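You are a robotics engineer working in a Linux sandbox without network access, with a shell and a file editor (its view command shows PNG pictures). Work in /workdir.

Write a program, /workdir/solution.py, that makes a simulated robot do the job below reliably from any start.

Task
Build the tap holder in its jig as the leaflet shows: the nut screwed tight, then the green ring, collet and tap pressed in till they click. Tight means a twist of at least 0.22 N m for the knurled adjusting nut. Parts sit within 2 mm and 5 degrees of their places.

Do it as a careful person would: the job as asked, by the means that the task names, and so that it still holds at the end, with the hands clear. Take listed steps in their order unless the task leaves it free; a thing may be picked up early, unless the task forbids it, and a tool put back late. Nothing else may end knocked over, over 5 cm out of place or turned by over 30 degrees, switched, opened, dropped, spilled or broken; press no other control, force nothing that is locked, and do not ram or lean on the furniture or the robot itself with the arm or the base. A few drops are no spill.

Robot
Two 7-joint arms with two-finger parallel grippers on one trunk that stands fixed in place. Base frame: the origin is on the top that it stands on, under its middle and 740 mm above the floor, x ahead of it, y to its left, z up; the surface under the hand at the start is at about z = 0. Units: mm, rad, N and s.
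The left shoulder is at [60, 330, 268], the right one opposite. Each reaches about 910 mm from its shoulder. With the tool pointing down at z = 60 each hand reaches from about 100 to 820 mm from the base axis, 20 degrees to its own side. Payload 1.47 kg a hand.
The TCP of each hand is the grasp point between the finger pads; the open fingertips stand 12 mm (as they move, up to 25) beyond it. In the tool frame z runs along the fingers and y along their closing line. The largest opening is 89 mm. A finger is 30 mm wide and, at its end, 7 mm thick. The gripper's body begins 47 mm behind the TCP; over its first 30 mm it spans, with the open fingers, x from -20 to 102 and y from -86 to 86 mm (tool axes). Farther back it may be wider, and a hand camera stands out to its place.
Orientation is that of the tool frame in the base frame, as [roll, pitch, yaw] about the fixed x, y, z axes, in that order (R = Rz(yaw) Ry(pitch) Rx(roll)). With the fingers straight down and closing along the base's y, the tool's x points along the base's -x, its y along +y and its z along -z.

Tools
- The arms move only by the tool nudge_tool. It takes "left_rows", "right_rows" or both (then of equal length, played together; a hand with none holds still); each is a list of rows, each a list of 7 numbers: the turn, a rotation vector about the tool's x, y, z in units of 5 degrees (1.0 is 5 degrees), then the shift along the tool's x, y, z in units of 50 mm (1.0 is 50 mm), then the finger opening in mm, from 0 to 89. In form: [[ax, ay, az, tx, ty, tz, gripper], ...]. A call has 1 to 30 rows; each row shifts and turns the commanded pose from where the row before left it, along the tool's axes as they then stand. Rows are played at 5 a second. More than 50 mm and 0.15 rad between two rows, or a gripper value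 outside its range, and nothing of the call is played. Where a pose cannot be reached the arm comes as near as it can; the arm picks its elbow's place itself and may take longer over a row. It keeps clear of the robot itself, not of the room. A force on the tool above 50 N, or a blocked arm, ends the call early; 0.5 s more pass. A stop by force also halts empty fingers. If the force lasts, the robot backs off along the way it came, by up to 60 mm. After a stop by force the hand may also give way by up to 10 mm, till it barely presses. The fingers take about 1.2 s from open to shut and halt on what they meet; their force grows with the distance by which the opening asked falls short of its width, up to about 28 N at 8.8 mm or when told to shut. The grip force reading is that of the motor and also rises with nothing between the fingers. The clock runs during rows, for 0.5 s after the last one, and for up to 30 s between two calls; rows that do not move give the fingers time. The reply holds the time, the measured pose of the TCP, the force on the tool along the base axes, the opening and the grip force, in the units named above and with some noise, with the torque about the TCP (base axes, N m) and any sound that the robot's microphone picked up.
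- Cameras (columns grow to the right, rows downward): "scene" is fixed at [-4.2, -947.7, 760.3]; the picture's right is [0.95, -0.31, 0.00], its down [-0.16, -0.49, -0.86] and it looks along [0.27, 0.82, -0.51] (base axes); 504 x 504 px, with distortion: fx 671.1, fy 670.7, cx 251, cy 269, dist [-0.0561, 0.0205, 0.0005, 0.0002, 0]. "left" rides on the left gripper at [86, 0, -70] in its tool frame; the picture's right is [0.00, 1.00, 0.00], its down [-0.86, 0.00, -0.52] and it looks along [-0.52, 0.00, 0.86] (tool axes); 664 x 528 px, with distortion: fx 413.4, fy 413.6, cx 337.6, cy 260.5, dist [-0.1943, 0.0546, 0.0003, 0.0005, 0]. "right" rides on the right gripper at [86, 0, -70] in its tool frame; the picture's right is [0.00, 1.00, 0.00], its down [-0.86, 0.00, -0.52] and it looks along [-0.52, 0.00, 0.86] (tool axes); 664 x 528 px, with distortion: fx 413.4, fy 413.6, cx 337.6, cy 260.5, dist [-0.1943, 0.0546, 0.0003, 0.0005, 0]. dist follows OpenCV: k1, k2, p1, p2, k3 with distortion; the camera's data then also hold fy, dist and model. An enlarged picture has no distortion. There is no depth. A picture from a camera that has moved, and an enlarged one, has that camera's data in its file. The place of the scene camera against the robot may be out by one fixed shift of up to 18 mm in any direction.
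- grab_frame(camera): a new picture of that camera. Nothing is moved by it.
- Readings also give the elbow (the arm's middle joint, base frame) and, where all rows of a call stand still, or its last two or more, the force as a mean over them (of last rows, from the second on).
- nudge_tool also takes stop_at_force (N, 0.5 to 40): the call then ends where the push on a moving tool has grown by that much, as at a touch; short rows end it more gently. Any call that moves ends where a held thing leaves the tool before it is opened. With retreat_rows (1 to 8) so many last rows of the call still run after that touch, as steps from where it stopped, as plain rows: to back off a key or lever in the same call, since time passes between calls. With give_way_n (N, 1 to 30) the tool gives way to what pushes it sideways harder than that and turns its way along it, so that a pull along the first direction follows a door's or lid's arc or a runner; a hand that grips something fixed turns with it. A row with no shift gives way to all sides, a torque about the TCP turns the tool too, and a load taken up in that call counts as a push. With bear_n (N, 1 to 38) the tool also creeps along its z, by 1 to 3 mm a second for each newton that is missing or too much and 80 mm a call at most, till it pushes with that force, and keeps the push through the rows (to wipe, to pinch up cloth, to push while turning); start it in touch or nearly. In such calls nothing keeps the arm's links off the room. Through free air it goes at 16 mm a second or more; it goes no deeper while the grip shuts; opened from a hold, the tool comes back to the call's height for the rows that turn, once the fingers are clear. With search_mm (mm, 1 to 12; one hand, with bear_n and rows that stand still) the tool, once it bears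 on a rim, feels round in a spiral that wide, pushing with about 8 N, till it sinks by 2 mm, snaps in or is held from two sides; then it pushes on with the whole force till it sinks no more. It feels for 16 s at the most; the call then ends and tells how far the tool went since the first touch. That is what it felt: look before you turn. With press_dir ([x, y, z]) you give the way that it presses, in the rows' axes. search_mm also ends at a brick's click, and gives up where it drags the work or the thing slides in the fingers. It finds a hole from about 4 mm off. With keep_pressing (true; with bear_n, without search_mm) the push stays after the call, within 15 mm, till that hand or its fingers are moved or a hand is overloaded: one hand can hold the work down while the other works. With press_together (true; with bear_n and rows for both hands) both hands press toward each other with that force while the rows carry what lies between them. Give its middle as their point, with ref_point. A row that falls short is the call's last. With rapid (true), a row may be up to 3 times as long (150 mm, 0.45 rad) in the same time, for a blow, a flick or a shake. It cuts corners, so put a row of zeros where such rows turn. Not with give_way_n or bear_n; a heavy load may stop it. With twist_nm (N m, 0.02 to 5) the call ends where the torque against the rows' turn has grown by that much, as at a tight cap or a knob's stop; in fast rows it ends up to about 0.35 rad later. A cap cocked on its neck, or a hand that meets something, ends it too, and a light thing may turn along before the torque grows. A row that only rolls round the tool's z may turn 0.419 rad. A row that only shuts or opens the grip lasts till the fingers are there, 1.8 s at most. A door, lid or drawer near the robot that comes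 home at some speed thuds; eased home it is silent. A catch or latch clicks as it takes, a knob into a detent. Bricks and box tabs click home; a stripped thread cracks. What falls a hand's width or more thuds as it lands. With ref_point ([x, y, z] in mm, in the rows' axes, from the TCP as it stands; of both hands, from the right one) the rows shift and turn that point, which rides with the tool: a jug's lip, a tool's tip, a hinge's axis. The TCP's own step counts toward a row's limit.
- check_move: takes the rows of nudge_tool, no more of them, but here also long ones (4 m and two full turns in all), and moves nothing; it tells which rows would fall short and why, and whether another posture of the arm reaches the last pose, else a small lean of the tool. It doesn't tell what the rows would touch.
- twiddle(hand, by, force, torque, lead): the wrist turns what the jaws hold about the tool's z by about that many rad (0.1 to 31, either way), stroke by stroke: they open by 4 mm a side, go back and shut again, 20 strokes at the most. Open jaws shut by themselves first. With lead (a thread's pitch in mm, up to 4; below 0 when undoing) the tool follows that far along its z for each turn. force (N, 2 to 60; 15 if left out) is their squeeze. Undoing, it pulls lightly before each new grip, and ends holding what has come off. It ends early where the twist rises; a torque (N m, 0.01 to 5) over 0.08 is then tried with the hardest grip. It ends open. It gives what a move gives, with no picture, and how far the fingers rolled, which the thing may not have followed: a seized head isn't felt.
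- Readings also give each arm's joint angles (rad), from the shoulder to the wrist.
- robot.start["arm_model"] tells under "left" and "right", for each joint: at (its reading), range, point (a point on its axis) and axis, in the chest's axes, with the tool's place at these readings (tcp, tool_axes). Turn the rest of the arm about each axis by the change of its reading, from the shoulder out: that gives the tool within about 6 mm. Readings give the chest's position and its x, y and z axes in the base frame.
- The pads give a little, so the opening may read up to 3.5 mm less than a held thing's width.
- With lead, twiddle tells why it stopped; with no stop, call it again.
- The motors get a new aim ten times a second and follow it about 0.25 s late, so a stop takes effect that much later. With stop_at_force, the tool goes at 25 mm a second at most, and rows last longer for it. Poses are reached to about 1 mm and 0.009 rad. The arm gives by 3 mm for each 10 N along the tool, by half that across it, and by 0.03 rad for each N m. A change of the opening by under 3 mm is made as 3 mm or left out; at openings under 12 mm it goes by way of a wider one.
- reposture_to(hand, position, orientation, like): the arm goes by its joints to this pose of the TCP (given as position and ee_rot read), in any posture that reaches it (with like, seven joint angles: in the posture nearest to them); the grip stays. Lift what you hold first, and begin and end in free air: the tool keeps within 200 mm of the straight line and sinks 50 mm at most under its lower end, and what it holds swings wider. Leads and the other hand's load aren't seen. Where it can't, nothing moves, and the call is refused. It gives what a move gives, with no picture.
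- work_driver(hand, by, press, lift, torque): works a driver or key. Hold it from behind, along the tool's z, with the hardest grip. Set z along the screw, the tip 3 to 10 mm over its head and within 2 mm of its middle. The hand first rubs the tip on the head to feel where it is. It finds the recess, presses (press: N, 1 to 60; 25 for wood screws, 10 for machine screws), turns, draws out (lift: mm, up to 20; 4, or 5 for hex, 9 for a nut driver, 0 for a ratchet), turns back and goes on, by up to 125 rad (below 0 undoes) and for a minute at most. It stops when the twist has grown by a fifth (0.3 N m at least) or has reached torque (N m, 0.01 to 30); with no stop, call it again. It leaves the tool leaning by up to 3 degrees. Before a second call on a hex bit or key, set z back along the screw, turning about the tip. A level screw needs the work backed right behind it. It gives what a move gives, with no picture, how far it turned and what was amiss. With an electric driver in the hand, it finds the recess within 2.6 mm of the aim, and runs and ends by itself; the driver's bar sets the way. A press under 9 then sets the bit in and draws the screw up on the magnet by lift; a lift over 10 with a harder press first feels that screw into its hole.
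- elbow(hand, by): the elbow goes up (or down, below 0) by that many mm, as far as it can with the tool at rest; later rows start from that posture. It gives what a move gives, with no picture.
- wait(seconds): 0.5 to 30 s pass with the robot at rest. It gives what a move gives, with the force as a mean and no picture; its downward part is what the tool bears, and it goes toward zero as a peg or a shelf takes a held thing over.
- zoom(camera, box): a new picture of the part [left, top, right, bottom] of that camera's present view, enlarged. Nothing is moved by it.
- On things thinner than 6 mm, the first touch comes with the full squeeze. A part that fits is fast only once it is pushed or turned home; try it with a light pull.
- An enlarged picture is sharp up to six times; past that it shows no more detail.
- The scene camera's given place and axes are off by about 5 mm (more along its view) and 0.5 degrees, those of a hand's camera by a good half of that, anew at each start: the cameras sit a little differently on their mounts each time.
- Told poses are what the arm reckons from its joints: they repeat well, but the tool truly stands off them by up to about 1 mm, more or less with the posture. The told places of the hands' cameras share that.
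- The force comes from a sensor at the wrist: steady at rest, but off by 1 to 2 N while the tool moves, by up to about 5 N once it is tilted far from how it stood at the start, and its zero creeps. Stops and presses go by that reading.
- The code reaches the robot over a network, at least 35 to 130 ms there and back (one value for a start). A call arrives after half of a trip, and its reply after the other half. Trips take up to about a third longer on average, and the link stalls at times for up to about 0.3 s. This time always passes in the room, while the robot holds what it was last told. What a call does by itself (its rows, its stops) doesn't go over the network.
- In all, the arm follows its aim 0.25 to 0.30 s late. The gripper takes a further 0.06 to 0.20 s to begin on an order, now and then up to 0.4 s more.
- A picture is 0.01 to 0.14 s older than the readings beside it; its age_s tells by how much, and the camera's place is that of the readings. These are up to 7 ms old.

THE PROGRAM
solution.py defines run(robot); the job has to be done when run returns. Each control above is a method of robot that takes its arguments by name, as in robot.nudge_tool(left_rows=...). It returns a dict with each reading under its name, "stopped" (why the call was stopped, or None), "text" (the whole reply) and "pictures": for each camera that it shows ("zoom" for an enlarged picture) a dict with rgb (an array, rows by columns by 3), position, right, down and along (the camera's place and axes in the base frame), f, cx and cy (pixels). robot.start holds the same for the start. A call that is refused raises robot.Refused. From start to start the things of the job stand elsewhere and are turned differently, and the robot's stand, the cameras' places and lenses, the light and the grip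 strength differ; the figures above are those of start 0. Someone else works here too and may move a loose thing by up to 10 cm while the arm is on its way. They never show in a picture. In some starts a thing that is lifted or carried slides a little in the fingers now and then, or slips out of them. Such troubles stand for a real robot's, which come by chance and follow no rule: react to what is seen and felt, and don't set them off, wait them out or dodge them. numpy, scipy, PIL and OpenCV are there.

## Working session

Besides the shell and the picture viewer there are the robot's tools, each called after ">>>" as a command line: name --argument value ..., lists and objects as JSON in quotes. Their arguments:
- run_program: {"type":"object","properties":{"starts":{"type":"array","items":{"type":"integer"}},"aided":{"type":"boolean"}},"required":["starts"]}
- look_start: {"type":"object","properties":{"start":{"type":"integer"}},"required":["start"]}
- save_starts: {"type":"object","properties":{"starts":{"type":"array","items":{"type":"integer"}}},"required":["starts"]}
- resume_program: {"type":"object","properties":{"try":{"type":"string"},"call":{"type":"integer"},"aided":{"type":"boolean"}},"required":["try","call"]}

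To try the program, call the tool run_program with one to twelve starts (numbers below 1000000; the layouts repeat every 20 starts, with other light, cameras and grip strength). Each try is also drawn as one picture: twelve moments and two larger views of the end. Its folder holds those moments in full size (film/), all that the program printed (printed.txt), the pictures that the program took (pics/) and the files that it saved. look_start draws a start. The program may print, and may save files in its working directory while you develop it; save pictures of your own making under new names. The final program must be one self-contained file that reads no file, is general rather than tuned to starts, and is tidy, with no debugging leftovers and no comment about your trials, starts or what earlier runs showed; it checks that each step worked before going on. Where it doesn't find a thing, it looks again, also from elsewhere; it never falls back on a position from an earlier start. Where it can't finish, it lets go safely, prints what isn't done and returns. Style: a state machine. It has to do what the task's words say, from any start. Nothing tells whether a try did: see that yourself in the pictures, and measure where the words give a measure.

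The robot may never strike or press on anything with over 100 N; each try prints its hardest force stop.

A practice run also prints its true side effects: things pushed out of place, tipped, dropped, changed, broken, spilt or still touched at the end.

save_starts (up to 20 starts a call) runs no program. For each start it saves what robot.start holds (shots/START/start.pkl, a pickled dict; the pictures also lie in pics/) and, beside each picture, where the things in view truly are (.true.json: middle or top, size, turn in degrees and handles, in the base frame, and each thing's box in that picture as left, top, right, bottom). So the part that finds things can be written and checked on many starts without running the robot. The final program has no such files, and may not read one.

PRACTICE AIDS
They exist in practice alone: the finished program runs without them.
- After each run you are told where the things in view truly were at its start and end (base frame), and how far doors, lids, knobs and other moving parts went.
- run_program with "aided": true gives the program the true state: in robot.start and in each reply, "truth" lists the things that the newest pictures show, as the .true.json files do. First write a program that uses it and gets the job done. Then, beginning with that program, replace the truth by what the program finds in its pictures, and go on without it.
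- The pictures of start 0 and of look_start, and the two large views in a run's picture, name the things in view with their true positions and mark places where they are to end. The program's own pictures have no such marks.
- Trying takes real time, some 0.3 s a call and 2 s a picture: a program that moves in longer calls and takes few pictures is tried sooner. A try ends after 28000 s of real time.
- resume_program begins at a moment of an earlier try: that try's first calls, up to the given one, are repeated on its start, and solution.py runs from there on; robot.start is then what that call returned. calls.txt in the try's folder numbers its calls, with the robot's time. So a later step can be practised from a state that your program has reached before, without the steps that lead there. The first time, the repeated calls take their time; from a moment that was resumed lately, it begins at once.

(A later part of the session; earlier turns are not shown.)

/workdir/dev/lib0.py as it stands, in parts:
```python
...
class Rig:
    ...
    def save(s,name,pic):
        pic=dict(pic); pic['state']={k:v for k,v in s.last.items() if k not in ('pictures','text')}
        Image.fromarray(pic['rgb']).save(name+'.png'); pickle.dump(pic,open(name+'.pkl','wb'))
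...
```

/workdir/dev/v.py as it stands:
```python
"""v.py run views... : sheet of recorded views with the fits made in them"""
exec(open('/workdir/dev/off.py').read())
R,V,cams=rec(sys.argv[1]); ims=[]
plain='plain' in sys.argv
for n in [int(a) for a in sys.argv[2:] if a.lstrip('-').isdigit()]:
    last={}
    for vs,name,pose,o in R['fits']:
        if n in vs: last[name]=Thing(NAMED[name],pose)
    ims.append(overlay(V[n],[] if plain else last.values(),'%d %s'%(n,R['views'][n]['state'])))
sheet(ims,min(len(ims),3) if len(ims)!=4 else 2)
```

```bash
cd /workdir && python3 dev/build.py final && cat dev/build.py dev/off.py dev/t_why.py dev/t_grasp.py dev/x_drop.py dev/ed.py; cat dev/lg.sh dev/sm.sh; ls dev
```

```text
1807 lines
"""build.py [final] [stop=expr] [resume=rundir:call]"""
import glob,sys,pickle
src=''.join(open(f).read() for f in sorted(glob.glob('/workdir/src/*.py')))
A=dict(a.split('=',1) if '=' in a else (a,1) for a in sys.argv[1:])
if 'final' not in A:
    opt=''
    if 'stop' in A: opt+='def STOP(job, state): return %s\n'%A['stop']
    if 'resume' in A:
        d,c=A['resume'].split(':'); R=pickle.load(open(glob.glob('/workdir/runs/%s*/rec.pkl'%d)[0],'rb'))
        st={h:dict(p,rgb=p['rgb']) for h,p in R['start'].items()}
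        pickle.dump(dict(start=st,call=int(c),mark=R['marks'][int(c)]),open('/workdir/dev/resume.pkl','wb'))
        import zlib,base64
        opt+='import zlib,base64\nRESUME=zlib.decompress(base64.b64decode(%r))\n'%base64.b64encode(zlib.compress(open('/workdir/dev/resume.pkl','rb').read()))
    if 'extra' in A: opt+=open(A['extra']).read()
    src+=open('/workdir/dev/tail.py').read().replace('#OPTIONS',opt)
open('/workdir/solution.py','w').write(src); compile(src,'s','exec'); print(len(src.split('\n')),'lines')
import glob,pickle,time,sys,os
os.environ['OMP_NUM_THREADS']=os.environ['OPENBLAS_NUM_THREADS']='1'
for f in sorted(glob.glob('/workdir/src/*.py')): exec(compile(open(f).read(),f,'exec'))
from PIL import Image
np.set_printoptions(precision=2,suppress=True,linewidth=200)
MOUNTS=pickle.load(open('/workdir/dev/mounts.pkl','rb'))
def load(f):
    D=pickle.load(open(f,'rb')); cams={h:Camera(D['start'][h]) for h in ('left','right')}
    for h in cams: cams[h].mount=MOUNTS.get((f,h),np.eye(4))
    class L(dict):
        def __missing__(s,k):
            v=D['views'][k]; s[k]=View(v['picture'],cams[v['hand']],v['tool'],v['opening']); return s[k]
    return D,L(),cams
def overlay(v,things,label=''):
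    im=v.rgb.copy()
    for t in things:
        p,_=t.shape.edges(apply(np.linalg.inv(t.pose),v.eye),300 if t.shape.size*v.f/np.linalg.norm(t.centre-v.eye)>120 else 60); p=apply(t.pose,p); p=p[v.shows(p)]
        for a,b in v.project(p): cv2.circle(im,(int(a*16),int(b*16)),14,(255,0,255),-1,cv2.LINE_AA,4)
    cv2.putText(im,label,(5,20),0,.6,(255,255,0),2); return im[:524,:660]
def sheet(ims,cols,out='/workdir/view/a.png',width=1980):
    ims=[cv2.resize(i,(660,524)) for i in ims]
    while len(ims)%cols: ims.append(ims[0]*0)
    M=np.vstack([np.hstack(ims[i:i+cols]) for i in range(0,len(ims),cols)]); k=min(1,width/M.shape[1])
    Image.fromarray(cv2.resize(M,None,fx=k,fy=k,interpolation=cv2.INTER_AREA)).save(out)
KINDS={'holder body':BODY,'friction disc':FRICTION_DISC,'drive ring':DRIVE_RING,'pressure plate':PRESSURE_PLATE,'wave spring':WAVE_SPRING,'slip washer':SLIP_WASHER,'knurled adjusting nut':NUT,'size ring':GREEN_RING,'tap collet':COLLET,'machine tap':TAP}
FILES=sorted(glob.glob('/workdir/runs/01[67]_*/data.pkl'))

def true_pose(t):
    k=KINDS[t['name']]; c=np.array(t['centre'],float); H=k.shape.height
    if t['tilt']==0: return flat(c[0],c[1],t['foot_top_z'][0])
def samples(name):
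    for f in FILES:
        D,V,cams=load(f)
        for k,d in D['views'].items():
            if k.startswith('hover') and 'fine'+k[5:] in D['views']:
                tr=min((t for t in D['truth'] if t['name'] in KINDS and t['name'].split()[-1]==k.split('_')[1]),key=lambda t:np.linalg.norm(d['tool'][:2,3]-t['centre'][:2]))
                if tr['name']==name: yield f[23:25],tr,V[k],V['fine'+k[5:]],V['near'+k[5:]]

def rec(prefix):
    f=sorted(glob.glob('/workdir/runs/%s*/rec.pkl'%prefix))[0]
    R=pickle.load(open(f,'rb')); cams={h:Camera(R['start'][h]) for h in ('left','right')}
    for h in cams: cams[h].mount=R['mounts'][h]
    class L(dict):
        def __missing__(s,k):
            v=R['views'][k]; s[k]=View(dict(v['picture'],rgb=cv2.imdecode(v['picture']['rgb'],1)),cams[v['hand']],v['tool'],v['opening']); return s[k]
    return R,L(),cams
SHAPES=[k.shape for k in PLAINEST_FIRST]+[JIG,LEAFLET,TRUNK]+[b.bare for b in BOARDS]
NAMED={k.name:k.shape for k in PLAINEST_FIRST}; NAMED.update(jig=JIG,shaft=SHAFT_END)
def bench_at(R,call):
    S=R['marks'][call]; th=lambda t:Thing(SHAPES[t[0]],*t[1:]); b=Bench()
    b.furniture={SHAPES[t[0]]:th(t) for t in S['furniture']}; b.loose=list(map(th,S['loose'])); b.built=list(map(th,S['built'])); return b,S
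exec(open('/workdir/dev/t2.py').read().split("if __name__")[0])
run,call=sys.argv[1].split(':'); R,V,cams=rec(run); b,S=bench_at(R,int(call)); h=fake(R,S); part=b.loose[S['part']]; p=Planner(h,b)
kind=KIND_OF[part.shape]; axis=part.axis; pose=frame(turn(Z,heading(axis))@turn(Y,angle_between(axis,Z)),part.centre-axis*part.shape.middle[2])
c=b.cloud(4.0,part); c=c[np.linalg.norm(c-part.centre,axis=1)<160]
for grip in kind.grips:
    own=kind.shape.cloud(4.0); cloud=np.vstack([c,apply(pose,own[np.hypot(*own.T[:2])>grip.width/2+1])])
    costs,poses=holds(kind,grip); res=[]
    for a in deg(np.arange(0,360,10)):
        for cost,hold in zip(costs,poses):
            tool=pose@flat(0,0,0,a)@np.linalg.inv(hold)
            if -tool[2,2]<np.cos(STEEPEST) or abs(tool[2,1])>.4: continue
            low,high=bulk(grip.width+7,grip.width); pts=(cloud-tool[:3,3])@tool[:3,:3]; keep=((pts>low.min(0)-5)&(pts<high.max(0)+5)).all(1); pts=pts[keep]
            g=np.maximum(low[:,None]-pts,pts-high[:,None]).max(2); i,j=np.unravel_index(g.argmin(),g.shape)
            res.append((g.min(),cost,np.degrees(lean_of(hold)),tool[2,1],i,cloud[keep][j],hold[:3,3]))
    for r in sorted(res,key=lambda r:-r[0])[:5]: print(grip.width,'room %.1f cost %.1f lean %.0f roll %.2f block %d'%r[:5],*r[5:])
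exec(open('/workdir/dev/t2.py').read().split("if __name__")[0])
def short(T): return '%s z%s x%s'%(T[:3,3].round(0),T[:3,2],T[:3,0])
for a in sys.argv[1:]:
    run,call=a.split(':'); R,V,cams=rec(run)
    call=int(call) if call else max(c for c,m in R['marks'].items() if m['state']=='GRASP')
    b,S=bench_at(R,call); h=fake(R,S); part=b.loose[S['part']]; failed=[]; print(run,call,KIND_OF[part.shape].name,part.centre,part.axis)
    if h.q is None: h.q=np.zeros(7)
    for _ in range(3):
        t=time.time(); p=Planner(h,b); g=p.grasp(part,failed)
        if g is None: print('  none'); break
        failed.append(g.tool); print('  cost %.1f lean %.0f w %.0f open %.0f'%(g.cost,np.degrees(lean_of(g.hold)),g.grip.width,g.opening),short(g.tool),'cramp %.1f strain %.1f t%.0f'%(p.cramp(g.tool,bulk(g.opening)),p.strain(g.tool),time.time()-t))
_ins, _lu0 = Job.insert, Job.line_up
_plan = {}
def _drop(job):
    h = job.hand; log('    DROP', job.kind.name, h.pose[:3, 3])
    job.robot.nudge_tool(**{h.name + '_rows': [[0, 0, 0, 0, 0, 0, h.width + 10]] * 4})
    h.move(h.aim)
def _i(self):
    if not _plan:
        rng = np.random.default_rng(int(abs(self.robot.start['pictures']['left']['f']) * 1000))
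        _plan[0] = None
        for k in [1, *rng.choice(np.arange(2, 13), 3, replace=False)]: _plan[int(k)] = int(rng.choice(3, p=[.35, .45, .2]))
        log('PLAN', _plan)
    mode = _plan.get(len(self.steps))
    if mode in (0, 1):
        del _plan[len(self.steps)]
        if mode == 1:
            m, rim = self.mouth(); h = self.hand; z = rim + 35 + h.pose[2, 3] - self.held_height()
            goal = raised(shifted(h.aim, (m.pose - h.aim)[:3, 3] * (.5, .5, 0)), z)
            self.planner.glide(goal)
        _drop(self)
    return _ins(self)
def _l(self):
    if _plan.get(len(self.steps)) == 2:
        del _plan[len(self.steps)]; _drop(self)
    return _lu0(self)
Job.insert, Job.line_up = _i, _l
def sub(f,a,b):
    import glob
    f=glob.glob('/workdir/src/%s*'%f)[0] if f.isdigit() else f
    s=open(f).read(); assert s.count(a)==1,(f,s.count(a),a); open(f,'w').write(s.replace(a,b))
def cut(f,a,z,b):
    """replace from the start of a up to (not including) z"""
    import glob
    f=glob.glob('/workdir/src/%s*'%f)[0] if f.isdigit() else f
    s=open(f).read(); assert s.count(a)==1,(f,s.count(a),a); i=s.index(a); j=s.index(z,i+1) if z else len(s); open(f,'w').write(s[:i]+b+s[j:])
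#!/bin/bash
# lg.sh run 'from' 'to' : compact part of the log
f=$(ls -d /workdir/runs/$1* | head -1)/log.txt
sed -n "/$2/,/$3/p" $f | grep -v "^    look " | sed -e 's/stopped in row \([0-9]*\) ([a-z]* hand): the force.*/STOP\1/' -e "s/{'stop_at_force': \([0-9.]*\)}/f\1/" -e 's/ Tz -\?0\.0[0-4]\?\b//' -e 's/\[ */[/g' -e 's/  */ /g' -e 's/ nudge//' -e 's/ [0-9]*s \([lr]\) / \1 /' -e 's/ q7 -\?[0-9.]*//' | cut -c1-${W:-175} | head -${N:-200}
#!/bin/bash
# sm.sh run 'from' : states, fits and messages only
f=$(ls -d /workdir/runs/$1* | head -1)/log.txt
sed -n "/$2/,\$p" $f | grep -v "^    #\|^    look\|^      fit\|^        \|find_furn\|take_stock\|OFF" | sed -e 's/\[ */[/g' -e 's/  */ /g' -e 's/ real .*//' -e 's/ clock [0-9]*//' | cut -c1-${W:-140} | head -${N:-60}
build.py
col.py
collect.py
e1.py
e10.py
e11.py
e2.py
e3.py
e4.py
e5.py
e6.py
e7.py
e8.py
e9.py
ed.py
furn40.pkl
furn41.pkl
furn42.pkl
furn45.pkl
furn47.pkl
furn53.pkl
furn54.pkl
furn56.pkl
furn58.pkl
kin.py
lg.sh
lib0.py
lib1.py
lib2.py
m2.py
m3.py
m4.py
m_jig.py
m_jig0.py
m_parts.py
measure.py
mk.sh
mont.py
mount0.pkl
mount8.pkl
mounts.pkl
off.py
resume.pkl
show.py
show2.py
sm.sh
t.py
t1.py
t2.py
t3.py
t_bench.py
t_bias.py
t_cal.py
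t_dbg.py
t_dim.py
t_false.py
t_fit.py
t_furn.py
t_grasp.py
t_hold.py
t_make.py
t_mc.py
t_s.py
t_s2.py
t_scale.py
t_self.py
t_self2.py
t_self3.py
t_self4.py
t_slide.py
t_spot.py
t_spot2.py
t_stat.py
t_why.py
tail.py
v.py
variants.py
x_drop.py
x_ins.py
x_reach.py
x_self.py
```

```bash
cd /workdir && N=40 dev/sm.sh 033_start145 'wave' | head -70; cat dev/tail.py 2>/dev/null | head -120
```

```text
== FIND wave spring call 341 tries 1
 make_out wave spring [264. 154.8 22.3] ax[0. 0.01 1. ] (0.91 0.94) t0.8
== GRASP wave spring call 353 tries 1
 grasp [264. 154.8 42.1] r[0. 0. 90.] lean 0 hold [0. 0. 21.8] open 58 w 42 cost 1.3 t3.6
 DROP wave spring [307.2 77. 168.3]
 !! insert: the part left the fingers
== RECOVER wave spring call 369 tries 2
== FIND wave spring call 371 tries 3
 make_out wave spring [312.9 84.9 2.2] ax[0. -0. 1.] (0.90 0.94) t0.8
 make_out slip washer [248.7 80.5 21.6] ax[-0. -0. 1.] (0.87 0.93) t0.8
== GRASP wave spring call 381 tries 3
 grasp None t3.4
== FIND wave spring call 381 tries 4
 make_out wave spring [313.3 84.3 1.4] ax[-0.01 0.02 1. ] (0.79 0.95) t0.8
 make_out slip washer [248.8 79.9 20.9] ax[0. -0. 1.] (0.79 0.89) t0.7
== GRASP wave spring call 393 tries 4
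 grasp None t2.0
== FIND wave spring call 393 tries 5
 make_out wave spring [313. 84.9 1.9] ax[0. -0. 1.] (0.89 0.94) t0.8
 make_out slip washer [248.7 80.5 21.1] ax[-0.01 -0. 1. ] (0.88 0.94) t0.7
== GRASP wave spring call 404 tries 5
 grasp None t2.5
== FIND wave spring call 404 tries 6
 make_out wave spring [313.3 84.3 2. ] ax[-0. 0.02 1. ] (0.80 0.96) t0.9
 make_out slip washer [248.9 80. 21.5] ax[0. -0. 1.] (0.79 0.92) t0.7
== GRASP wave spring call 417 tries 6
 grasp None t3.1
== FIND wave spring call 417 tries 7
 make_out wave spring [313.1 85.1 2.3] ax[0. -0. 1.] (0.90 0.95) t0.8
 make_out slip washer [248.9 80.6 21.7] ax[-0. 0. 1.] (0.90 0.91) t0.7
== GRASP wave spring call 428 tries 7
 grasp None t3.5
== FIND wave spring call 428 tries 8
 make_out wave spring [313.4 84.3 2. ] ax[-0. 0.02 1. ] (0.78 0.96) t0.9
 make_out slip washer [248.9 79.9 21.5] ax[0. -0.01 1. ] (0.76 0.91) t0.7
== GRASP wave spring call 441 tries 8
 grasp None t3.0
== FIND wave spring call 441 tries 9
 make_out wave spring [313.1 84.9 2.3] ax[0. -0. 1.] (0.90 0.94) t0.8
 make_out slip washer [248.8 80.5 21.5] ax[-0.01 0. 1. ] (0.88 0.87) t0.6


# ================= development only: logging and recording
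import pickle, time, traceback
np.set_printoptions(precision=2, suppress=True, linewidth=200)
LOG = open('log.txt', 'w', buffering=1)
_print = print
def print(*a):
    _print('  !!', *a, file=LOG)
    if 'is home' not in a[0]: _print(*a)
def log(*a):
    _print(*a, file=LOG)
REC = dict(views=[], fits=[])
CLOCK = [0.0]; TRUTH = {}
_look, _call, _align = Hand.look, Hand.call, align
def _short(T): return '%s r%s' % (T[:3, 3].round(1), np.degrees(Rotation.from_matrix(T[:3, :3] @ DOWN).as_euler('xyz')).round(1))
def look(self, *a):
    v = _look(self, *a); v.n = len(REC['views'])
    REC['views'].append(dict(picture=dict(v.picture, rgb=cv2.imencode('.png', v.rgb)[1]), hand=self.name, tool=v.tool, opening=v.opening, state=JOB.now, truth=self.robot.last.get('truth'), mount=self.camera.mount))
    log('    look', v.n, self.name); return v
Hand.look = look
def call(self, control, aim=None, **k):
    try: _call(self, control, aim, **k)
    finally:
        if aim is not None and not self.stopped:
            off = self.pose[:3, 3] - aim[:3, 3]; REC.setdefault('offs', []).append((self.name, self.robot.n, aim, self.pose, self.q, control, len(k.get(self.name + '_rows', [])), 'stop_at_force' in k))
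            if np.linalg.norm(off) > 2.5: log('      OFF', off.round(1), 'q', self.q, repr(self.robot.last['text'][-200:]) if np.linalg.norm(off) > 3 else '')
Hand.call = call
_vi = View.__init__
def vi(self, picture, *a):
    _vi(self, picture, *a); self.picture = picture
View.__init__ = vi
class Spy:
    def __init__(s, r): s.r = r; s.n = 0; s.last = {}; s.start = r.start; s.Refused = r.Refused
    def __getattr__(s, k):
        f = getattr(s.r, k)
        def g(**a):
            try: o = f(**a)
            except s.r.Refused as e:
                log('    REFUSED', k, str(e)[:150]); raise
            s.n += 1; s.last = o
            if k == 'check_move':
                if 'fall short' in o['text']: log('    check:', o['text'][:170])
            elif k != 'zoom':
                h = a.get('hand') or ('left' if 'left_rows' in a else 'right'); CLOCK[0] = o['clock']
                T = frame(Rotation.from_euler('xyz', o[h + '_ee_rot']).as_matrix(), o[h + '_position'])
                extra = {x: y for x, y in a.items() if not x.endswith('rows') and x not in ('hand', 'position', 'like', 'orientation')}
                more = ' | '.join(l for l in o['text'].split('\n') if not l.startswith(('clock', 'left', 'right', 'chest', 'stopped')))
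                log('    #%d %.0fs %s %s n%d' % (s.n, o['clock'], h[0], k[:5], len(a.get(h + '_rows', []))), _short(T), 'w%.1f' % o[h + '_grip_width'], 'F', np.array(o[h + '_wrist_force']).round(1), 'Tz', o[h + '_torque'][2], 'q7 %.1f' % o[h + '_joint angles'][6], extra or '', (o['stopped'] or '')[:60], more[:150])
            return o
        return g
def _wrap(cls, name, show):
    f = getattr(cls, name)
    def g(self, *a, **k):
        t = time.process_time(); r = f(self, *a, **k)
        log('   ', name, show(self, a, r), 't%.1f' % (time.process_time() - t)); return r
    setattr(cls, name, g)
def _th(t):
    if t is None: return 'None'
    n = KIND_OF[t.shape].name if t.shape in KIND_OF else 'size%d' % t.shape.size
    return '%s %s ax%s (%.2f %.2f)' % (n, t.centre.round(1), t.axis.round(2), t.outline, t.colour)
def _note(views, t):
    if t is not None: REC['fits'].append(([v.n for v in views], KIND_OF[t.shape].name if t.shape in KIND_OF else 'jig' if t.shape is JIG else 'shaft', t.pose, t.outline))
LASTFITS = []
def align(views, shape, pose, spread, reach, *a, **k):
    t = _align(views, shape, pose, spread, reach, *a, **k); LASTFITS.append(t)
    if k.get('screens') is not None and reach != 2.5:
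        log('      fit', _th(t), 'moved', (t.centre - apply(pose, shape.middle)).round(2)); _note(views, t)
    return t
_wrap(Bench, 'make_out', lambda s, a, r: _th(r))
_wrap(Bench, 'spot', lambda s, a, r: a[0].name + ' ' + _th(r))
_wrap(Bench, 'take_stock', lambda s, a, r: '; '.join(_th(t) for t in s.loose if KIND_OF[t.shape] in a[1] and (t.outline < .6 or len(set(a[1])) == 1)))
_wrap(Bench, 'find_furniture', lambda s, a, r: '\n        '.join([''] + [_th(t) + ' yaw %.1f' % np.degrees(heading(t.pose[:3, 0])) for t in s.furniture.values()]))
_wrap(Planner, 'grasp', lambda s, a, r: r and '%s lean %.0f hold %s open %.0f w %.0f cost %.1f' % (_short(r.tool), np.degrees(lean_of(r.hold)), r.hold[:3, 3].round(1), r.opening, r.grip.width, r.cost))
_wrap(Planner, 'carry', lambda s, a, r: r)
_mh = Job.measure_hold
def mh(self, view):
    old = self.hold; LASTFITS.clear(); _mh(self, view); _note([view], Thing(self.kind.shape, view.tool @ self.hold))
    log('    hold', self.hold[:3, 3].round(2), self.hold[:3, 2].round(3), 'was', old[:3, 3].round(2), old[:3, 2].round(3), np.array([t.outline for t in LASTFITS]))
Job.measure_hold = mh
_lu = Job.line_up
def lu(self):
    _lu(self); t = best_of(LASTFITS[-5:]); log('    mouth', _th(t), np.array([t.outline for t in LASTFITS[-5:]])); REC['fits'].append(([len(REC['views']) - 1], 'jig' if t.shape is JIG else 'shaft' if t.shape is SHAFT_END else 'collet', t.pose, t.outline))
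Job.line_up = lu
for _s in State:
    if _s is not State.END:
        def _mk(f, nm):
            def g(self):
                self.now = nm + ' ' + (self.kind.name if self.steps else '')
                log('==', self.now, 'call', self.robot.n, 'clock %.0f' % CLOCK[0], 'tries', self.tries, 'real %.0f cpu %.0f' % (time.time() - T0, time.process_time()))
                REC.setdefault('marks', {})[self.robot.n] = _snapshot(self, nm)
                if STOP(self, nm): return State.END
                return f(self)
            return g
        setattr(Job, _s.name.lower(), _mk(getattr(Job, _s.name.lower()), _s.name))
SHAPES = [k.shape for k in PLAINEST_FIRST] + [JIG, LEAFLET, TRUNK] + [b.bare for b in BOARDS]
def _snapshot(j, nm):
    th = lambda t: (SHAPES.index(t.shape), t.pose, t.outline, t.colour)
    return dict(state=nm, steps=len(j.steps), hand=j.hands.index(j.hand), parked=[j.hands.index(h) for h in j.parked], hold=j.hold, axis=j.axis, grip=j.kind.grips.index(j.grip) if j.steps and j.grip in j.kind.grips else 0, part=j.bench.loose.index(j.part) if j.part in j.bench.loose else None,
                furniture=[th(t) for t in j.bench.furniture.values()], loose=[th(t) for t in j.bench.loose], built=[th(t) for t in j.bench.built],
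                hands=[dict(aim=h.aim, opening=h.opening, held_width=h.held_width, sounds=h.sounds, mount=h.camera.mount) for h in j.hands])
def STOP(job, state): return False
RESUME = None
T0 = time.time()
#OPTIONS
def run(robot):
    global JOB
    spy = Spy(robot); first = None
    if RESUME:
        R = pickle.loads(RESUME); spy.start = dict(robot.start, pictures=R['start']); spy.n = R['call']
    REC['start'] = {h: spy.start['pictures'][h] for h in ('left', 'right')}; REC['model'] = {k: v for k, v in spy.start.items() if k != 'pictures'}
    JOB = j = Job(spy)
    if RESUME:
        S = R['mark']; th = lambda t: Thing(SHAPES[t[0]], *t[1:])
        j.steps = LEAFLET_STEPS[-S['steps']:]; j.hand = j.hands[S['hand']]; j.parked = [j.hands[i] for i in S['parked']]; j.hold, j.axis = S["hold"], S["axis"]; j.grip = j.kind.grips[S.get("grip", 0)]; j.calibrated = list(j.hands); j.surveys = 1
        j.bench.furniture = {SHAPES[t[0]]: th(t) for t in S['furniture']}; j.bench.loose = list(map(th, S['loose'])); j.bench.built = list(map(th, S['built']))
        j.part = None if S['part'] is None else j.bench.loose[S['part']]
        for h, d in zip(j.hands, S['hands']): h.camera.mount = d.pop('mount'); h.__dict__.update(d)
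        real = Job.survey; done = []
        def once(self):
```

```bash
cd /workdir && cat dev/t2.py | head -30; python3 dev/t_why.py 033_start145:381; sed -n '/call 371/,/call 381/p' runs/033_start145/log.txt | grep look; N=30 dev/sm.sh 033_start150 'DROP wave'
```

```text
exec(open('/workdir/dev/off.py').read())
class H: pass
def fake(R,S,hand=None):
    h=H(); i=S['hand'] if hand is None else hand; n=('left','right')[i]; h.side=(1,-1)[i]; h.arm=Arm(R['model']['arm_model'][n],np.array(R['model']['chest position'])); h.aim=S['hands'][i]['aim']; h.q=h.arm.posture(h.aim)[0]; h.opening=89; h.width=22; return h
if __name__=='__main__':
  for run,call,kind in (('023_start40',88,BODY),('023_start47',102,BODY),('023_start46',537,COLLET)):
    R,V,cams=rec(run); b,S=bench_at(R,call); h=fake(R,S); p=Planner(h,b)
    o=p.resting_places(kind,S['hold']); print(run,len(o))
    for c,T in o[:14]: print(round(c,1),T[:3,3],T[:3,2],p.strain(shifted(T,Z*25)), p.room(shifted(T,Z*25),bulk(22),b.cloud(8.0)))Shell command timed out.
Tool interaction exceeded 880.0 seconds.
```

```bash

```

```text
(no output)
```

```bash
cd /workdir; ps aux --sort=-%cpu | head -5; free -m; sed -n '/call 371/,/call 381/p' runs/033_start145/log.txt | grep look; N=12 timeout 10 dev/sm.sh 033_start150 'DROP wave'
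```

```text
USER       PID %CPU %MEM    VSZ   RSS TTY      STAT START   TIME COMMAND
root        51  1.4  0.0      0     0 ?        S    Jan02  13:15 [kswapd0]
root         1  0.4  0.3  67092 12900 ?        S<Ll Jan02   3:53 /process_api --firecracker-init --addr 0.0.0.0:2024 --max-ws-buffer-size 32768 --block-local-connections --log-vsock-port 5002 --control-vsock-port 5001 --listen-vsock-port 2024 --tcp-readiness-only --auth-required
root     29475  0.1  0.0      0     0 ?        I    01:28   0:00 [kdamond.0]
               total        used        free      shared  buff/cache   available
Mem:            3984         371        3614          13         223        3613
Swap:              0           0           0
    look 49 left
    look 50 left
 DROP wave spring [319.7 91.1 168.7]
 !! insert: the part left the fingers
== RECOVER wave spring call 446 tries 2
== FIND wave spring call 448 tries 3
 make_out wave spring [334.9 91.2 2.4] ax[0. -0.01 1. ] (0.89 0.94) t0.8
 make_out slip washer [277.2 107.3 21.7] ax[-0. -0. 1.] (0.89 0.93) t0.8
== GRASP wave spring call 458 tries 3
 grasp None t3.5
== FIND wave spring call 458 tries 4
 make_out wave spring [335.3 90.5 2.7] ax[0. 0. 1.] (0.90 0.94) t0.8
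 make_out slip washer [277.7 106.6 22.1] ax[-0. 0. 1.] (0.86 0.91) t0.8
== GRASP wave spring call 470 tries 4
```

```bash
cd /workdir && sed -i 's/cloud\[keep\]\[j\],/cloud[keep][j].copy(),/' dev/t_why.py && ulimit -v 3000000 && timeout 200 python3 dev/t_why.py 033_start145:381; timeout 60 python3 dev/v.py 033_start145 49 50
```

```text
(no output)
```

View /workdir/view/a.png

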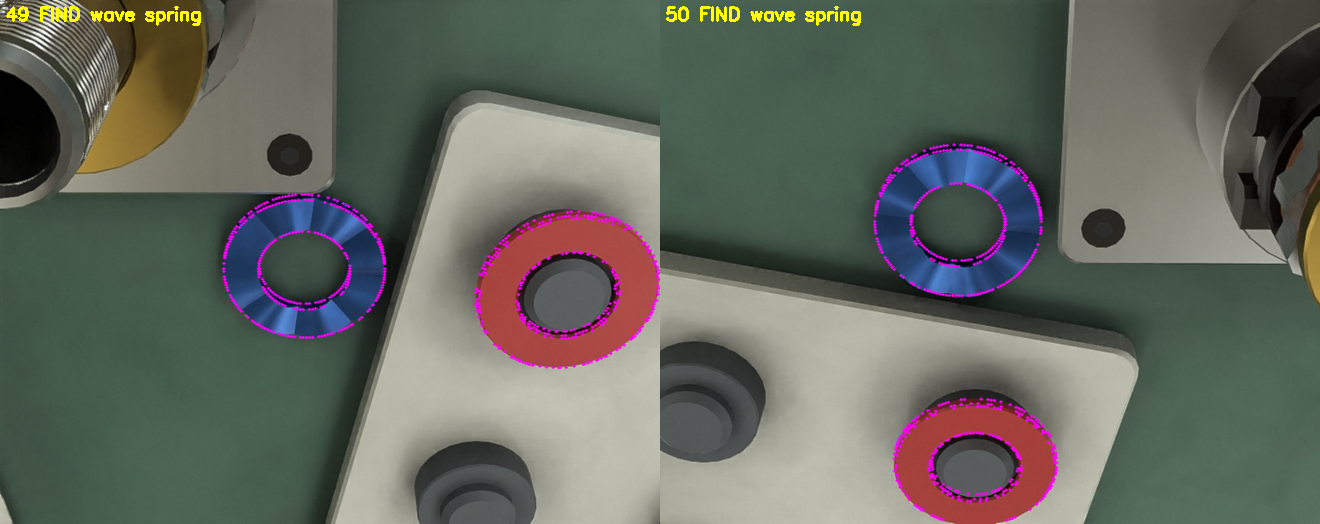

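```bash
cd /workdir && for f in runs/02[0-9]_*/log.txt runs/03[0-2]_*/log.txt; do n=$(grep -c "left the fingers" $f); if [ $n -gt 0 ]; then echo "--- $f"; grep -n -B3 -A12 "left the fingers" $f | grep -v "look\|fit \|OFF" | sed -e 's/\[ */[/g' -e 's/  */ /g' -e 's/ real .*//' | grep "#\|!!\|==\|make_out" | awk '/!!/{s=1} {if(!s||!/#/)print}' | cut -c1-170 | head -7; fi; done | head -100
```

```text
--- runs/028_start67/log.txt
255- #220 358s l nudge n4 [179.1 151.8 42.8] r[0.1 -12. 109.8] w64.8 F [-0.3 0.5 0. ] Tz -0.01 q7 -0.2 {'stop_at_force': 4.0} 
256- #221 360s l nudge n1 [179. 151.8 42.8] r[0.1 -12. 109.7] w48.8 F [-0.2 0.8 0.6] Tz 0.01 q7 -0.2 
257- #222 362s l nudge n4 [178.5 151.4 97.9] r[0. -11.7 109.8] w28.9 F [-0.8 0.4 0. ] Tz -0.03 q7 -0.2 stopped in row 4 (left hand): the held thing left the tool; 
258: !! grasp: the part left the fingers
259-== RECOVER drive ring call 222 clock 362 tries 2
262-== FIND drive ring call 224 clock 366 tries 3
--- runs/028_start74/log.txt
284- #245 344s l nudge n4 [329. 226.6 97. ] r[-0.1 0.1 139.8] w44.0 F [0. -0.1 -0.1] Tz 0.0 q7 -0.4 
285-== INSERT friction disc call 245 clock 344 tries 1
286- #247 346s l nudge n11 [337.5 138.3 131.4] r[0.1 -0.1 139.9] w11.5 F [0.3 -0.4 -0.1] Tz 0.0 q7 -0.2 stopped in row 5 (left hand): the held thing left the tool; 
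287: !! insert: the part left the fingers
288-== RECOVER friction disc call 247 clock 346 tries 2
291-== FIND friction disc call 249 clock 349 tries 3
--- runs/030_start104/log.txt
489- #420 633s r nudge n4 [302.2 -138.6 96.4] r[0. 0.2 -150.1] w43.1 F [0.3 0. 0. ] Tz 0.0 q7 0.1 
490-== INSERT adjusting nut call 420 clock 633 tries 1
491- #422 634s r nudge n8 [302.2 -138.5 95.4] r[0. 0.1 -150.1] w20.0 F [0. -0.2 -0.2] Tz 0.0 q7 0.1 stopped in row 1 (right hand): the held thing left the tool; 
492: !! insert: the part left the fingers
493-== RECOVER adjusting nut call 422 clock 634 tries 2
496-== FIND adjusting nut call 424 clock 637 tries 3
```

```bash
cd /workdir && grep -l "held thing left" runs/*/log.txt runs/*/printed.txt runs/*/calls.txt 2>/dev/null | cut -d/ -f2 | sort -u | tr '\n' ' '; echo; for r in 028_start67 028_start74 030_start104; do N=12 dev/sm.sh $r 'left the fingers'; echo; done; ls runs | wc -l; du -sh runs; df -h . | tail -1
```

```text
011_start8 028_start67 028_start72 028_start74 028_start80 030_start103 030_start104 030_start106 031_start118 031_start120 031_start127 033_start143 
 !! grasp: the part left the fingers
== RECOVER drive ring call 222 tries 2
== FIND drive ring call 224 tries 3
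 make_out drive ring [181. 146.7 24.3] ax[-0.01 0. 1. ] (0.60 1.00) t1.3
== GRASP drive ring call 235 tries 3
 grasp [178.8 152.7 42.2] r[0. -12. 110.] lean 12 hold [10.9 0. 20.6] open 65 w 49 cost 2.3 t0.7
== INSERT drive ring call 247 tries 3
 carry True t0.1
 hold [9.56 0.86 21.47] [-0.22 -0. -0.98] was [10.22 0. 20.89] [-0.21 0. -0.98] [0.7 0.36 0.56 0.69 0.28]
 mouth size26 [350. 0.1 63. ] ax[-0. -0. 1.] (0.78 0.96) [0.78 0.77 0.76 0.45 0.43]
== CHECK drive ring call 257 tries 3
 !! the drive ring is home (+0.1 mm)

 !! insert: the part left the fingers
== RECOVER friction disc call 247 tries 2
== FIND friction disc call 249 tries 3
 make_out friction disc [319.7 167.8 23.2] ax[0.45 0.31 0.84] (0.71 0.87) t0.8
 make_out wave spring [300.4 154.7 21.8] ax[0.02 0.01 1. ] (0.83 0.91) t0.6
== GRASP friction disc call 260 tries 3
 grasp [324.7 171.2 41.8] r[0. -32.9 -145.6] lean 0 hold [5. 0. 20.8] open 60 w 44 cost 0.9 t0.0
== INSERT friction disc call 272 tries 3
 carry True t0.1
 hold [4.63 0.03 20.96] [0.01 -0. -1. ] was [4.24 0. 20.53] [0. 0. -1.] [0.63 0.64 0.16 0.16 0.1 ]
 mouth size26 [350.5 -0.1 63. ] ax[0. 0. 1.] (0.79 0.86) [0.79 0.79 0.79 0.38 0.32]
== CHECK friction disc call 282 tries 3

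 !! insert: the part left the fingers
== RECOVER adjusting nut call 422 tries 2
== FIND adjusting nut call 424 tries 3
 make_out None t0.8
 !! the adjusting nut isn't where it seemed to be
 spot adjusting nut adjusting nut [255.8 -172.6 12.2] ax[-0.36 -0. 0.93] (0.78 0.84) t2.1
== FIND adjusting nut call 440 tries 4
 make_out adjusting nut [255.6 -172.6 13. ] ax[-0.34 -0.01 0.94] (0.67 0.70) t0.7
== GRASP adjusting nut call 449 tries 4
 grasp [249.9 -172.4 30.7] r[-9.8 0.5 30. ] lean 18 hold [-6.9 0. 23.6] open 60 w 44 cost 4.1 t0.9
== INSERT adjusting nut call 461 tries 4
 carry True t0.1

95
3.5G	runs
/dev/vda        252G  5.0G   77G   7% /
```

```bash
cd /workdir && for r in 028_start72 028_start80 030_start103 030_start106 031_start118 031_start120 031_start127; do echo "-- $r"; grep -n -B2 -A3 "held thing left" runs/$r/log.txt | sed -e 's/\[ */[/g' -e 's/  */ /g' -e 's/ real .*//' | cut -c1-230; done
```

```text
-- 028_start72
556- #478 794s r nudge n1 [349.8 -100.4 136.9] r[-0.4 0.5 158.3] w26.9 F [-4.4 -1.5 18.5] Tz 0.0 q7 1.0 
557- #479 796s r nudge n1 [350. -100.1 133.5] r[-0.5 0.5 158.1] w38.4 F [-1.8 0.2 14.6] Tz -0.07 q7 1.0 heard: snap
558: #480 797s r nudge n3 [349.1 -101.2 136. ] r[-0.1 0.2 158. ] w26.0 F [0.3 -0.4 -0.5] Tz 0.01 q7 1.0 stopped in row 3 (right hand): the held thing left the tool; 
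559-== CHECK green ring call 480 clock 797 tries 1
560- #481 798s r nudge n3 [350.4 -100.4 140.7] r[-0.1 0.2 158. ] w26.0 F [0.1 -0.9 -0.4] Tz 0.01 q7 1.0 
561- #482 800s r nudge n10 [350.5 -100.4 135.9] r[-0. 0.2 158. ] w26.0 F [-0.2 -0.8 0.3] Tz 0.01 q7 1.0 {'stop_at_force': 4.0} stopped in row 8 (right hand): the force on the tool changed 
-- 028_start80
698- #584 988s l nudge n1 [349.9 99.6 136.8] r[-0.5 -0.2 2. ] w26.9 F [-5. 1.2 22.2] Tz 0.02 q7 -2.4 
699- #585 990s l nudge n1 [349.5 101.3 135.8] r[-0.3 -0.1 2.1] w27.2 F [-4.6 3.2 25.9] Tz 0.02 q7 -2.4 heard: snap
700: #586 991s l nudge n4 [349.6 99.6 136.8] r[0.1 0. 2.2] w24.5 F [0. 0.4 0.1] Tz 0.01 q7 -2.4 stopped in row 4 (left hand): the held thing left the tool; 
701-== CHECK green ring call 586 clock 991 tries 1
702- #587 992s l nudge n3 [349.4 99.6 141.4] r[-0. -0. 2.2] w25.8 F [-0.2 -0.1 0.3] Tz 0.01 q7 -2.4 
703- #588 994s l nudge n11 [349.9 99.6 136.2] r[-0. -0. 2.2] w25.8 F [-0.2 0.4 0.7] Tz 0.01 q7 -2.4 {'stop_at_force': 4.0} stopped in row 7 (left hand): the force on the tool changed 
-- 030_start103
560- #483 811s l nudge n1 [348.9 48.2 136.2] r[-0.2 -0.7 -8.1] w26.8 F [-2.8 2.2 21.6] Tz 0.0 q7 -2.5 
561- #484 813s l nudge n1 [348.7 48.9 135.9] r[0. -0.5 -8.1] w24.3 F [-2.7 2.2 23.8] Tz -0.02 q7 -2.5 heard: snap
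562: #485 814s l nudge n4 [348.7 49. 136.7] r[-0. 0. -8.2] w26.4 F [0.2 -1. 0.4] Tz -0.01 q7 -2.5 stopped in row 4 (left hand): the held thing left the tool; 
563-== CHECK green ring call 485 clock 814 tries 1
564- #486 815s l nudge n3 [349.3 49.9 141.5] r[-0.1 -0.1 -8.2] w26.4 F [0.1 -1.1 0.2] Tz -0.01 q7 -2.5 
565- #487 818s l nudge n11 [349.7 49.7 135.8] r[-0. -0.1 -8.2] w26.4 F [-0.3 -0.9 0.7] Tz -0.01 q7 -2.5 {'stop_at_force': 4.0} stopped in row 7 (left hand): the force on the tool changed 
-- 030_start106
568- #483 798s r nudge n1 [351.4 -1.1 136.5] r[-0.1 0.5 -158.3] w26.9 F [-4.1 -2.5 18.4] Tz 0.01 q7 0.5 
569- #484 800s r nudge n1 [351. -0.9 135.4] r[-0.1 0.5 -158.3] w26.4 F [-3.9 -2.4 21.8] Tz -0.02 q7 0.5 heard: snap
570: #485 801s r nudge n3 [351. -2.5 136.9] r[-0. 0.2 -158.3] w25.9 F [0. -0.2 -0.1] Tz 0.0 q7 0.5 stopped in row 3 (right hand): the held thing left the tool; 
571-== CHECK green ring call 485 clock 801 tries 1
572- #486 802s r nudge n3 [350.5 -1.4 140.5] r[-0. 0.2 -158.3] w25.9 F [0.1 0.2 -0.1] Tz 0.0 q7 0.5 
573- #487 805s r nudge n10 [350.8 -1.2 135.8] r[-0. 0.1 -158.3] w25.9 F [-0.3 0. 0.6] Tz 0.0 q7 0.5 {'stop_at_force': 4.0} stopped in row 8 (right hand): the force on the tool changed 
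-- 031_start118
569- #485 825s r nudge n1 [350.9 -0. 136.9] r[-0.3 0.6 -154.3] w26.8 F [-4. -1.6 20.4] Tz -0.01 q7 0.4 
570- #486 826s r nudge n1 [350.4 -0.2 135.8] r[-0.2 0.9 -154.4] w26.8 F [-2.7 -2.6 24.2] Tz 0.04 q7 0.4 heard: snap
571: #487 827s r nudge n4 [350.4 -0.9 136.3] r[0.3 -0.2 -154.5] w26.4 F [-0.2 0.6 -0.2] Tz 0.0 q7 0.4 stopped in row 4 (right hand): the held thing left the tool; 
572-== CHECK green ring call 487 clock 827 tries 1
573- #488 828s r nudge n3 [350.2 -1. 140.2] r[0.2 -0.1 -154.5] w26.0 F [-0.6 0.3 -0.2] Tz 0.0 q7 0.4 
574- #489 830s r nudge n9 [350.5 -0.6 136.2] r[0.2 -0.1 -154.5] w26.0 F [-0.5 0. 0.3] Tz 0.01 q7 0.4 {'stop_at_force': 4.0} stopped in row 6 (right hand): the force on the tool changed 
-- 031_start120
601- #516 874s l nudge n1 [349.5 100.2 136.4] r[-0.3 -0.4 3. ] w26.9 F [-4.5 3.5 18.1] Tz 0.01 q7 -2.4 
602- #517 876s l nudge n1 [349.9 99.9 136. ] r[-0.4 -0.4 3. ] w21.1 F [-2.1 3.5 20.8] Tz -0.03 q7 -2.4 heard: snap
603: #518 876s l nudge n3 [349.8 100.1 136. ] r[0.2 -0.2 3. ] w21.8 F [-0.2 0.8 2.6] Tz 0.0 q7 -2.4 stopped in row 1 (left hand): the held thing left the tool; 
604-== CHECK green ring call 518 clock 876 tries 1
605- #519 878s l nudge n3 [349.7 99.6 139.3] r[-0.3 -0.1 3. ] w25.7 F [-0.1 0.1 0. ] Tz 0.01 q7 -2.4 
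606- #520 880s l nudge n8 [349.8 99.5 136. ] r[-0.3 -0.1 3. ] w25.7 F [0.1 0.1 0.4] Tz 0.02 q7 -2.4 {'stop_at_force': 4.0} stopped in row 7 (left hand): the force on the tool changed 
-- 031_start127
607- #518 871s r nudge n1 [351.1 -0.3 137.2] r[0.1 0.8 -130. ] w26.9 F [-3.3 -3.3 23.1] Tz 0.0 q7 -0.0 
608- #519 872s r nudge n1 [350.6 -0.3 134. ] r[-0. 1. -130.] w38.8 F [-1.1 -1.1 22.7] Tz 0.01 q7 -0.0 heard: snap
609: #520 874s r nudge n4 [350.5 -0.3 136.5] r[0.1 0.5 -130. ] w25.5 F [-0.7 -0.2 1.8] Tz 0.0 q7 -0.0 stopped in row 3 (right hand): the held thing left the tool; 
610-== CHECK green ring call 520 clock 874 tries 1
611- #521 875s r nudge n3 [350.3 -1.4 139.6] r[-0.2 -0.2 -130. ] w25.9 F [-0.3 0.2 -0.4] Tz 0.0 q7 -0.0 
612- #522 877s r nudge n9 [350.4 -1.1 136.5] r[-0.1 -0.2 -130. ] w25.9 F [-0.7 -0.4 0.5] Tz 0.0 q7 -0.0 {'stop_at_force': 4.0} stopped in row 7 (right hand): the force on the tool changed 
```

```bash
cd /workdir && sed -n '/DROP tap/,$p' runs/033_start146/log.txt | grep "look\|make_out\|grasp \|==" | sed -e 's/\[ */[/g' -e 's/  */ /g' -e 's/ real .*//' | cut -c1-140 | head -36; echo; sed -n '/DROP holder/,$p' runs/033_start141/log.txt | grep "look\|make_out\|grasp \|==\|spot" | sed -e 's/\[ */[/g' -e 's/  */ /g' -e 's/ real .*//' | cut -c1-140 | head -14;  echo; sed -n '/DROP holder/,$p' runs/033_start143/log.txt | grep "look\|make_out\|grasp \|==\|spot\|!!" | sed -e 's/\[ */[/g' -e 's/  */ /g' -e 's/ real .*//' | cut -c1-140 | head -34
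```

```text
== RECOVER tap call 705 clock 1122 tries 2
== FIND tap call 707 clock 1125 tries 3
 look 82 right
 look 83 right
 make_out None t1.1
 look 84 right
 look 85 right
== FIND tap call 716 clock 1138 tries 4
== SURVEY tap call 716 clock 1138 tries 5
 look 86 right
 look 87 right
 look 88 right
 look 89 left
 look 90 left
 look 91 left
== TAKE_STOCK tap call 730 clock 1164 tries 5
== FIND tap call 730 clock 1164 tries 6
 look 92 right
 look 93 right
 make_out tap [388. -158.8 4.4] ax[-0.46 -0.89 0.04] (0.42 0.64) t0.7
== GRASP tap call 740 clock 1180 tries 6
 grasp [375.6 -183. 26.8] r[0. 2.2 62.9] lean 90 hold [-70.5 0. 21.4] open 28 w 12 cost 16.4 t0.1
 look 94 right
== SET_DOWN tap call 752 clock 1195 tries 6
 look 95 right
 look 96 right
== FIND tap call 761 clock 1207 tries 7
 look 97 right
 look 98 right
 make_out tap [455.4 -237.3 2.7] ax[0.51 -0.86 0.08] (0.46 0.62) t0.6
== GRASP tap call 772 clock 1218 tries 7
 grasp [473.7 -268.5 27.2] r[-0. -4.7 -59.5] lean 90 hold [80.5 0. 21.4] open 28 w 12 cost 18.9 t0.1
 look 99 right
== SET_DOWN tap call 784 clock 1233 tries 7
 look 100 right
 look 101 right

== RECOVER holder body call 92 clock 158 tries 3
== FIND holder body call 94 clock 161 tries 4
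 look 19 right
 look 20 right
 make_out None t3.3
 look 21 right
 look 22 right
 spot holder body holder body [274.7 90. 21.6] ax[-0.6 0.77 -0.22] (0.00 0.00) t3.8
== FIND holder body call 109 clock 179 tries 5
 look 23 left
 look 24 left
 make_out None t1.8
== SURVEY holder body call 119 clock 195 tries 6
 look 25 left

 !! insert: the part left the fingers
== RECOVER holder body call 208 clock 277 tries 10
== FIND holder body call 210 clock 280 tries 11
 look 36 left
 look 37 left
 make_out None t2.5
 !! the holder body isn't where it seemed to be
 look 38 left
 look 39 left
 spot holder body holder body [344.5 241.4 21.6] ax[-0.43 0.88 -0.22] (0.00 0.00) t3.2
== FIND holder body call 228 clock 303 tries 12
```

```bash
cd /workdir && cat dev/v.py; ulimit -v 3000000; timeout 60 python3 dev/v.py 033_start146 82 83 84 92 93 94 && cp view/a.png view/b.png; timeout 60 python3 dev/v.py 033_start141 19 20 plain && cp view/a.png view/c.png; timeout 60 python3 dev/v.py 033_start143 36 37 plain; python3 -c "
from PIL import Image
a,c=Image.open('view/a.png'),Image.open('view/c.png'); m=Image.new('RGB',(1320,1048)); m.paste(c,(0,0)); m.paste(a,(0,524)); m.save('view/c.png')"
```

```text
"""v.py run views... : sheet of recorded views with the fits made in them"""
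exec(open('/workdir/dev/off.py').read())
R,V,cams=rec(sys.argv[1]); ims=[]
plain='plain' in sys.argv
for n in [int(a) for a in sys.argv[2:] if a.lstrip('-').isdigit()]:
    last={}
    for vs,name,pose,o in R['fits']:
        if n in vs: last[name]=Thing(NAMED[name],pose)
    ims.append(overlay(V[n],[] if plain else last.values(),'%d %s'%(n,R['views'][n]['state'])))
sheet(ims,min(len(ims),3) if len(ims)!=4 else 2)
```

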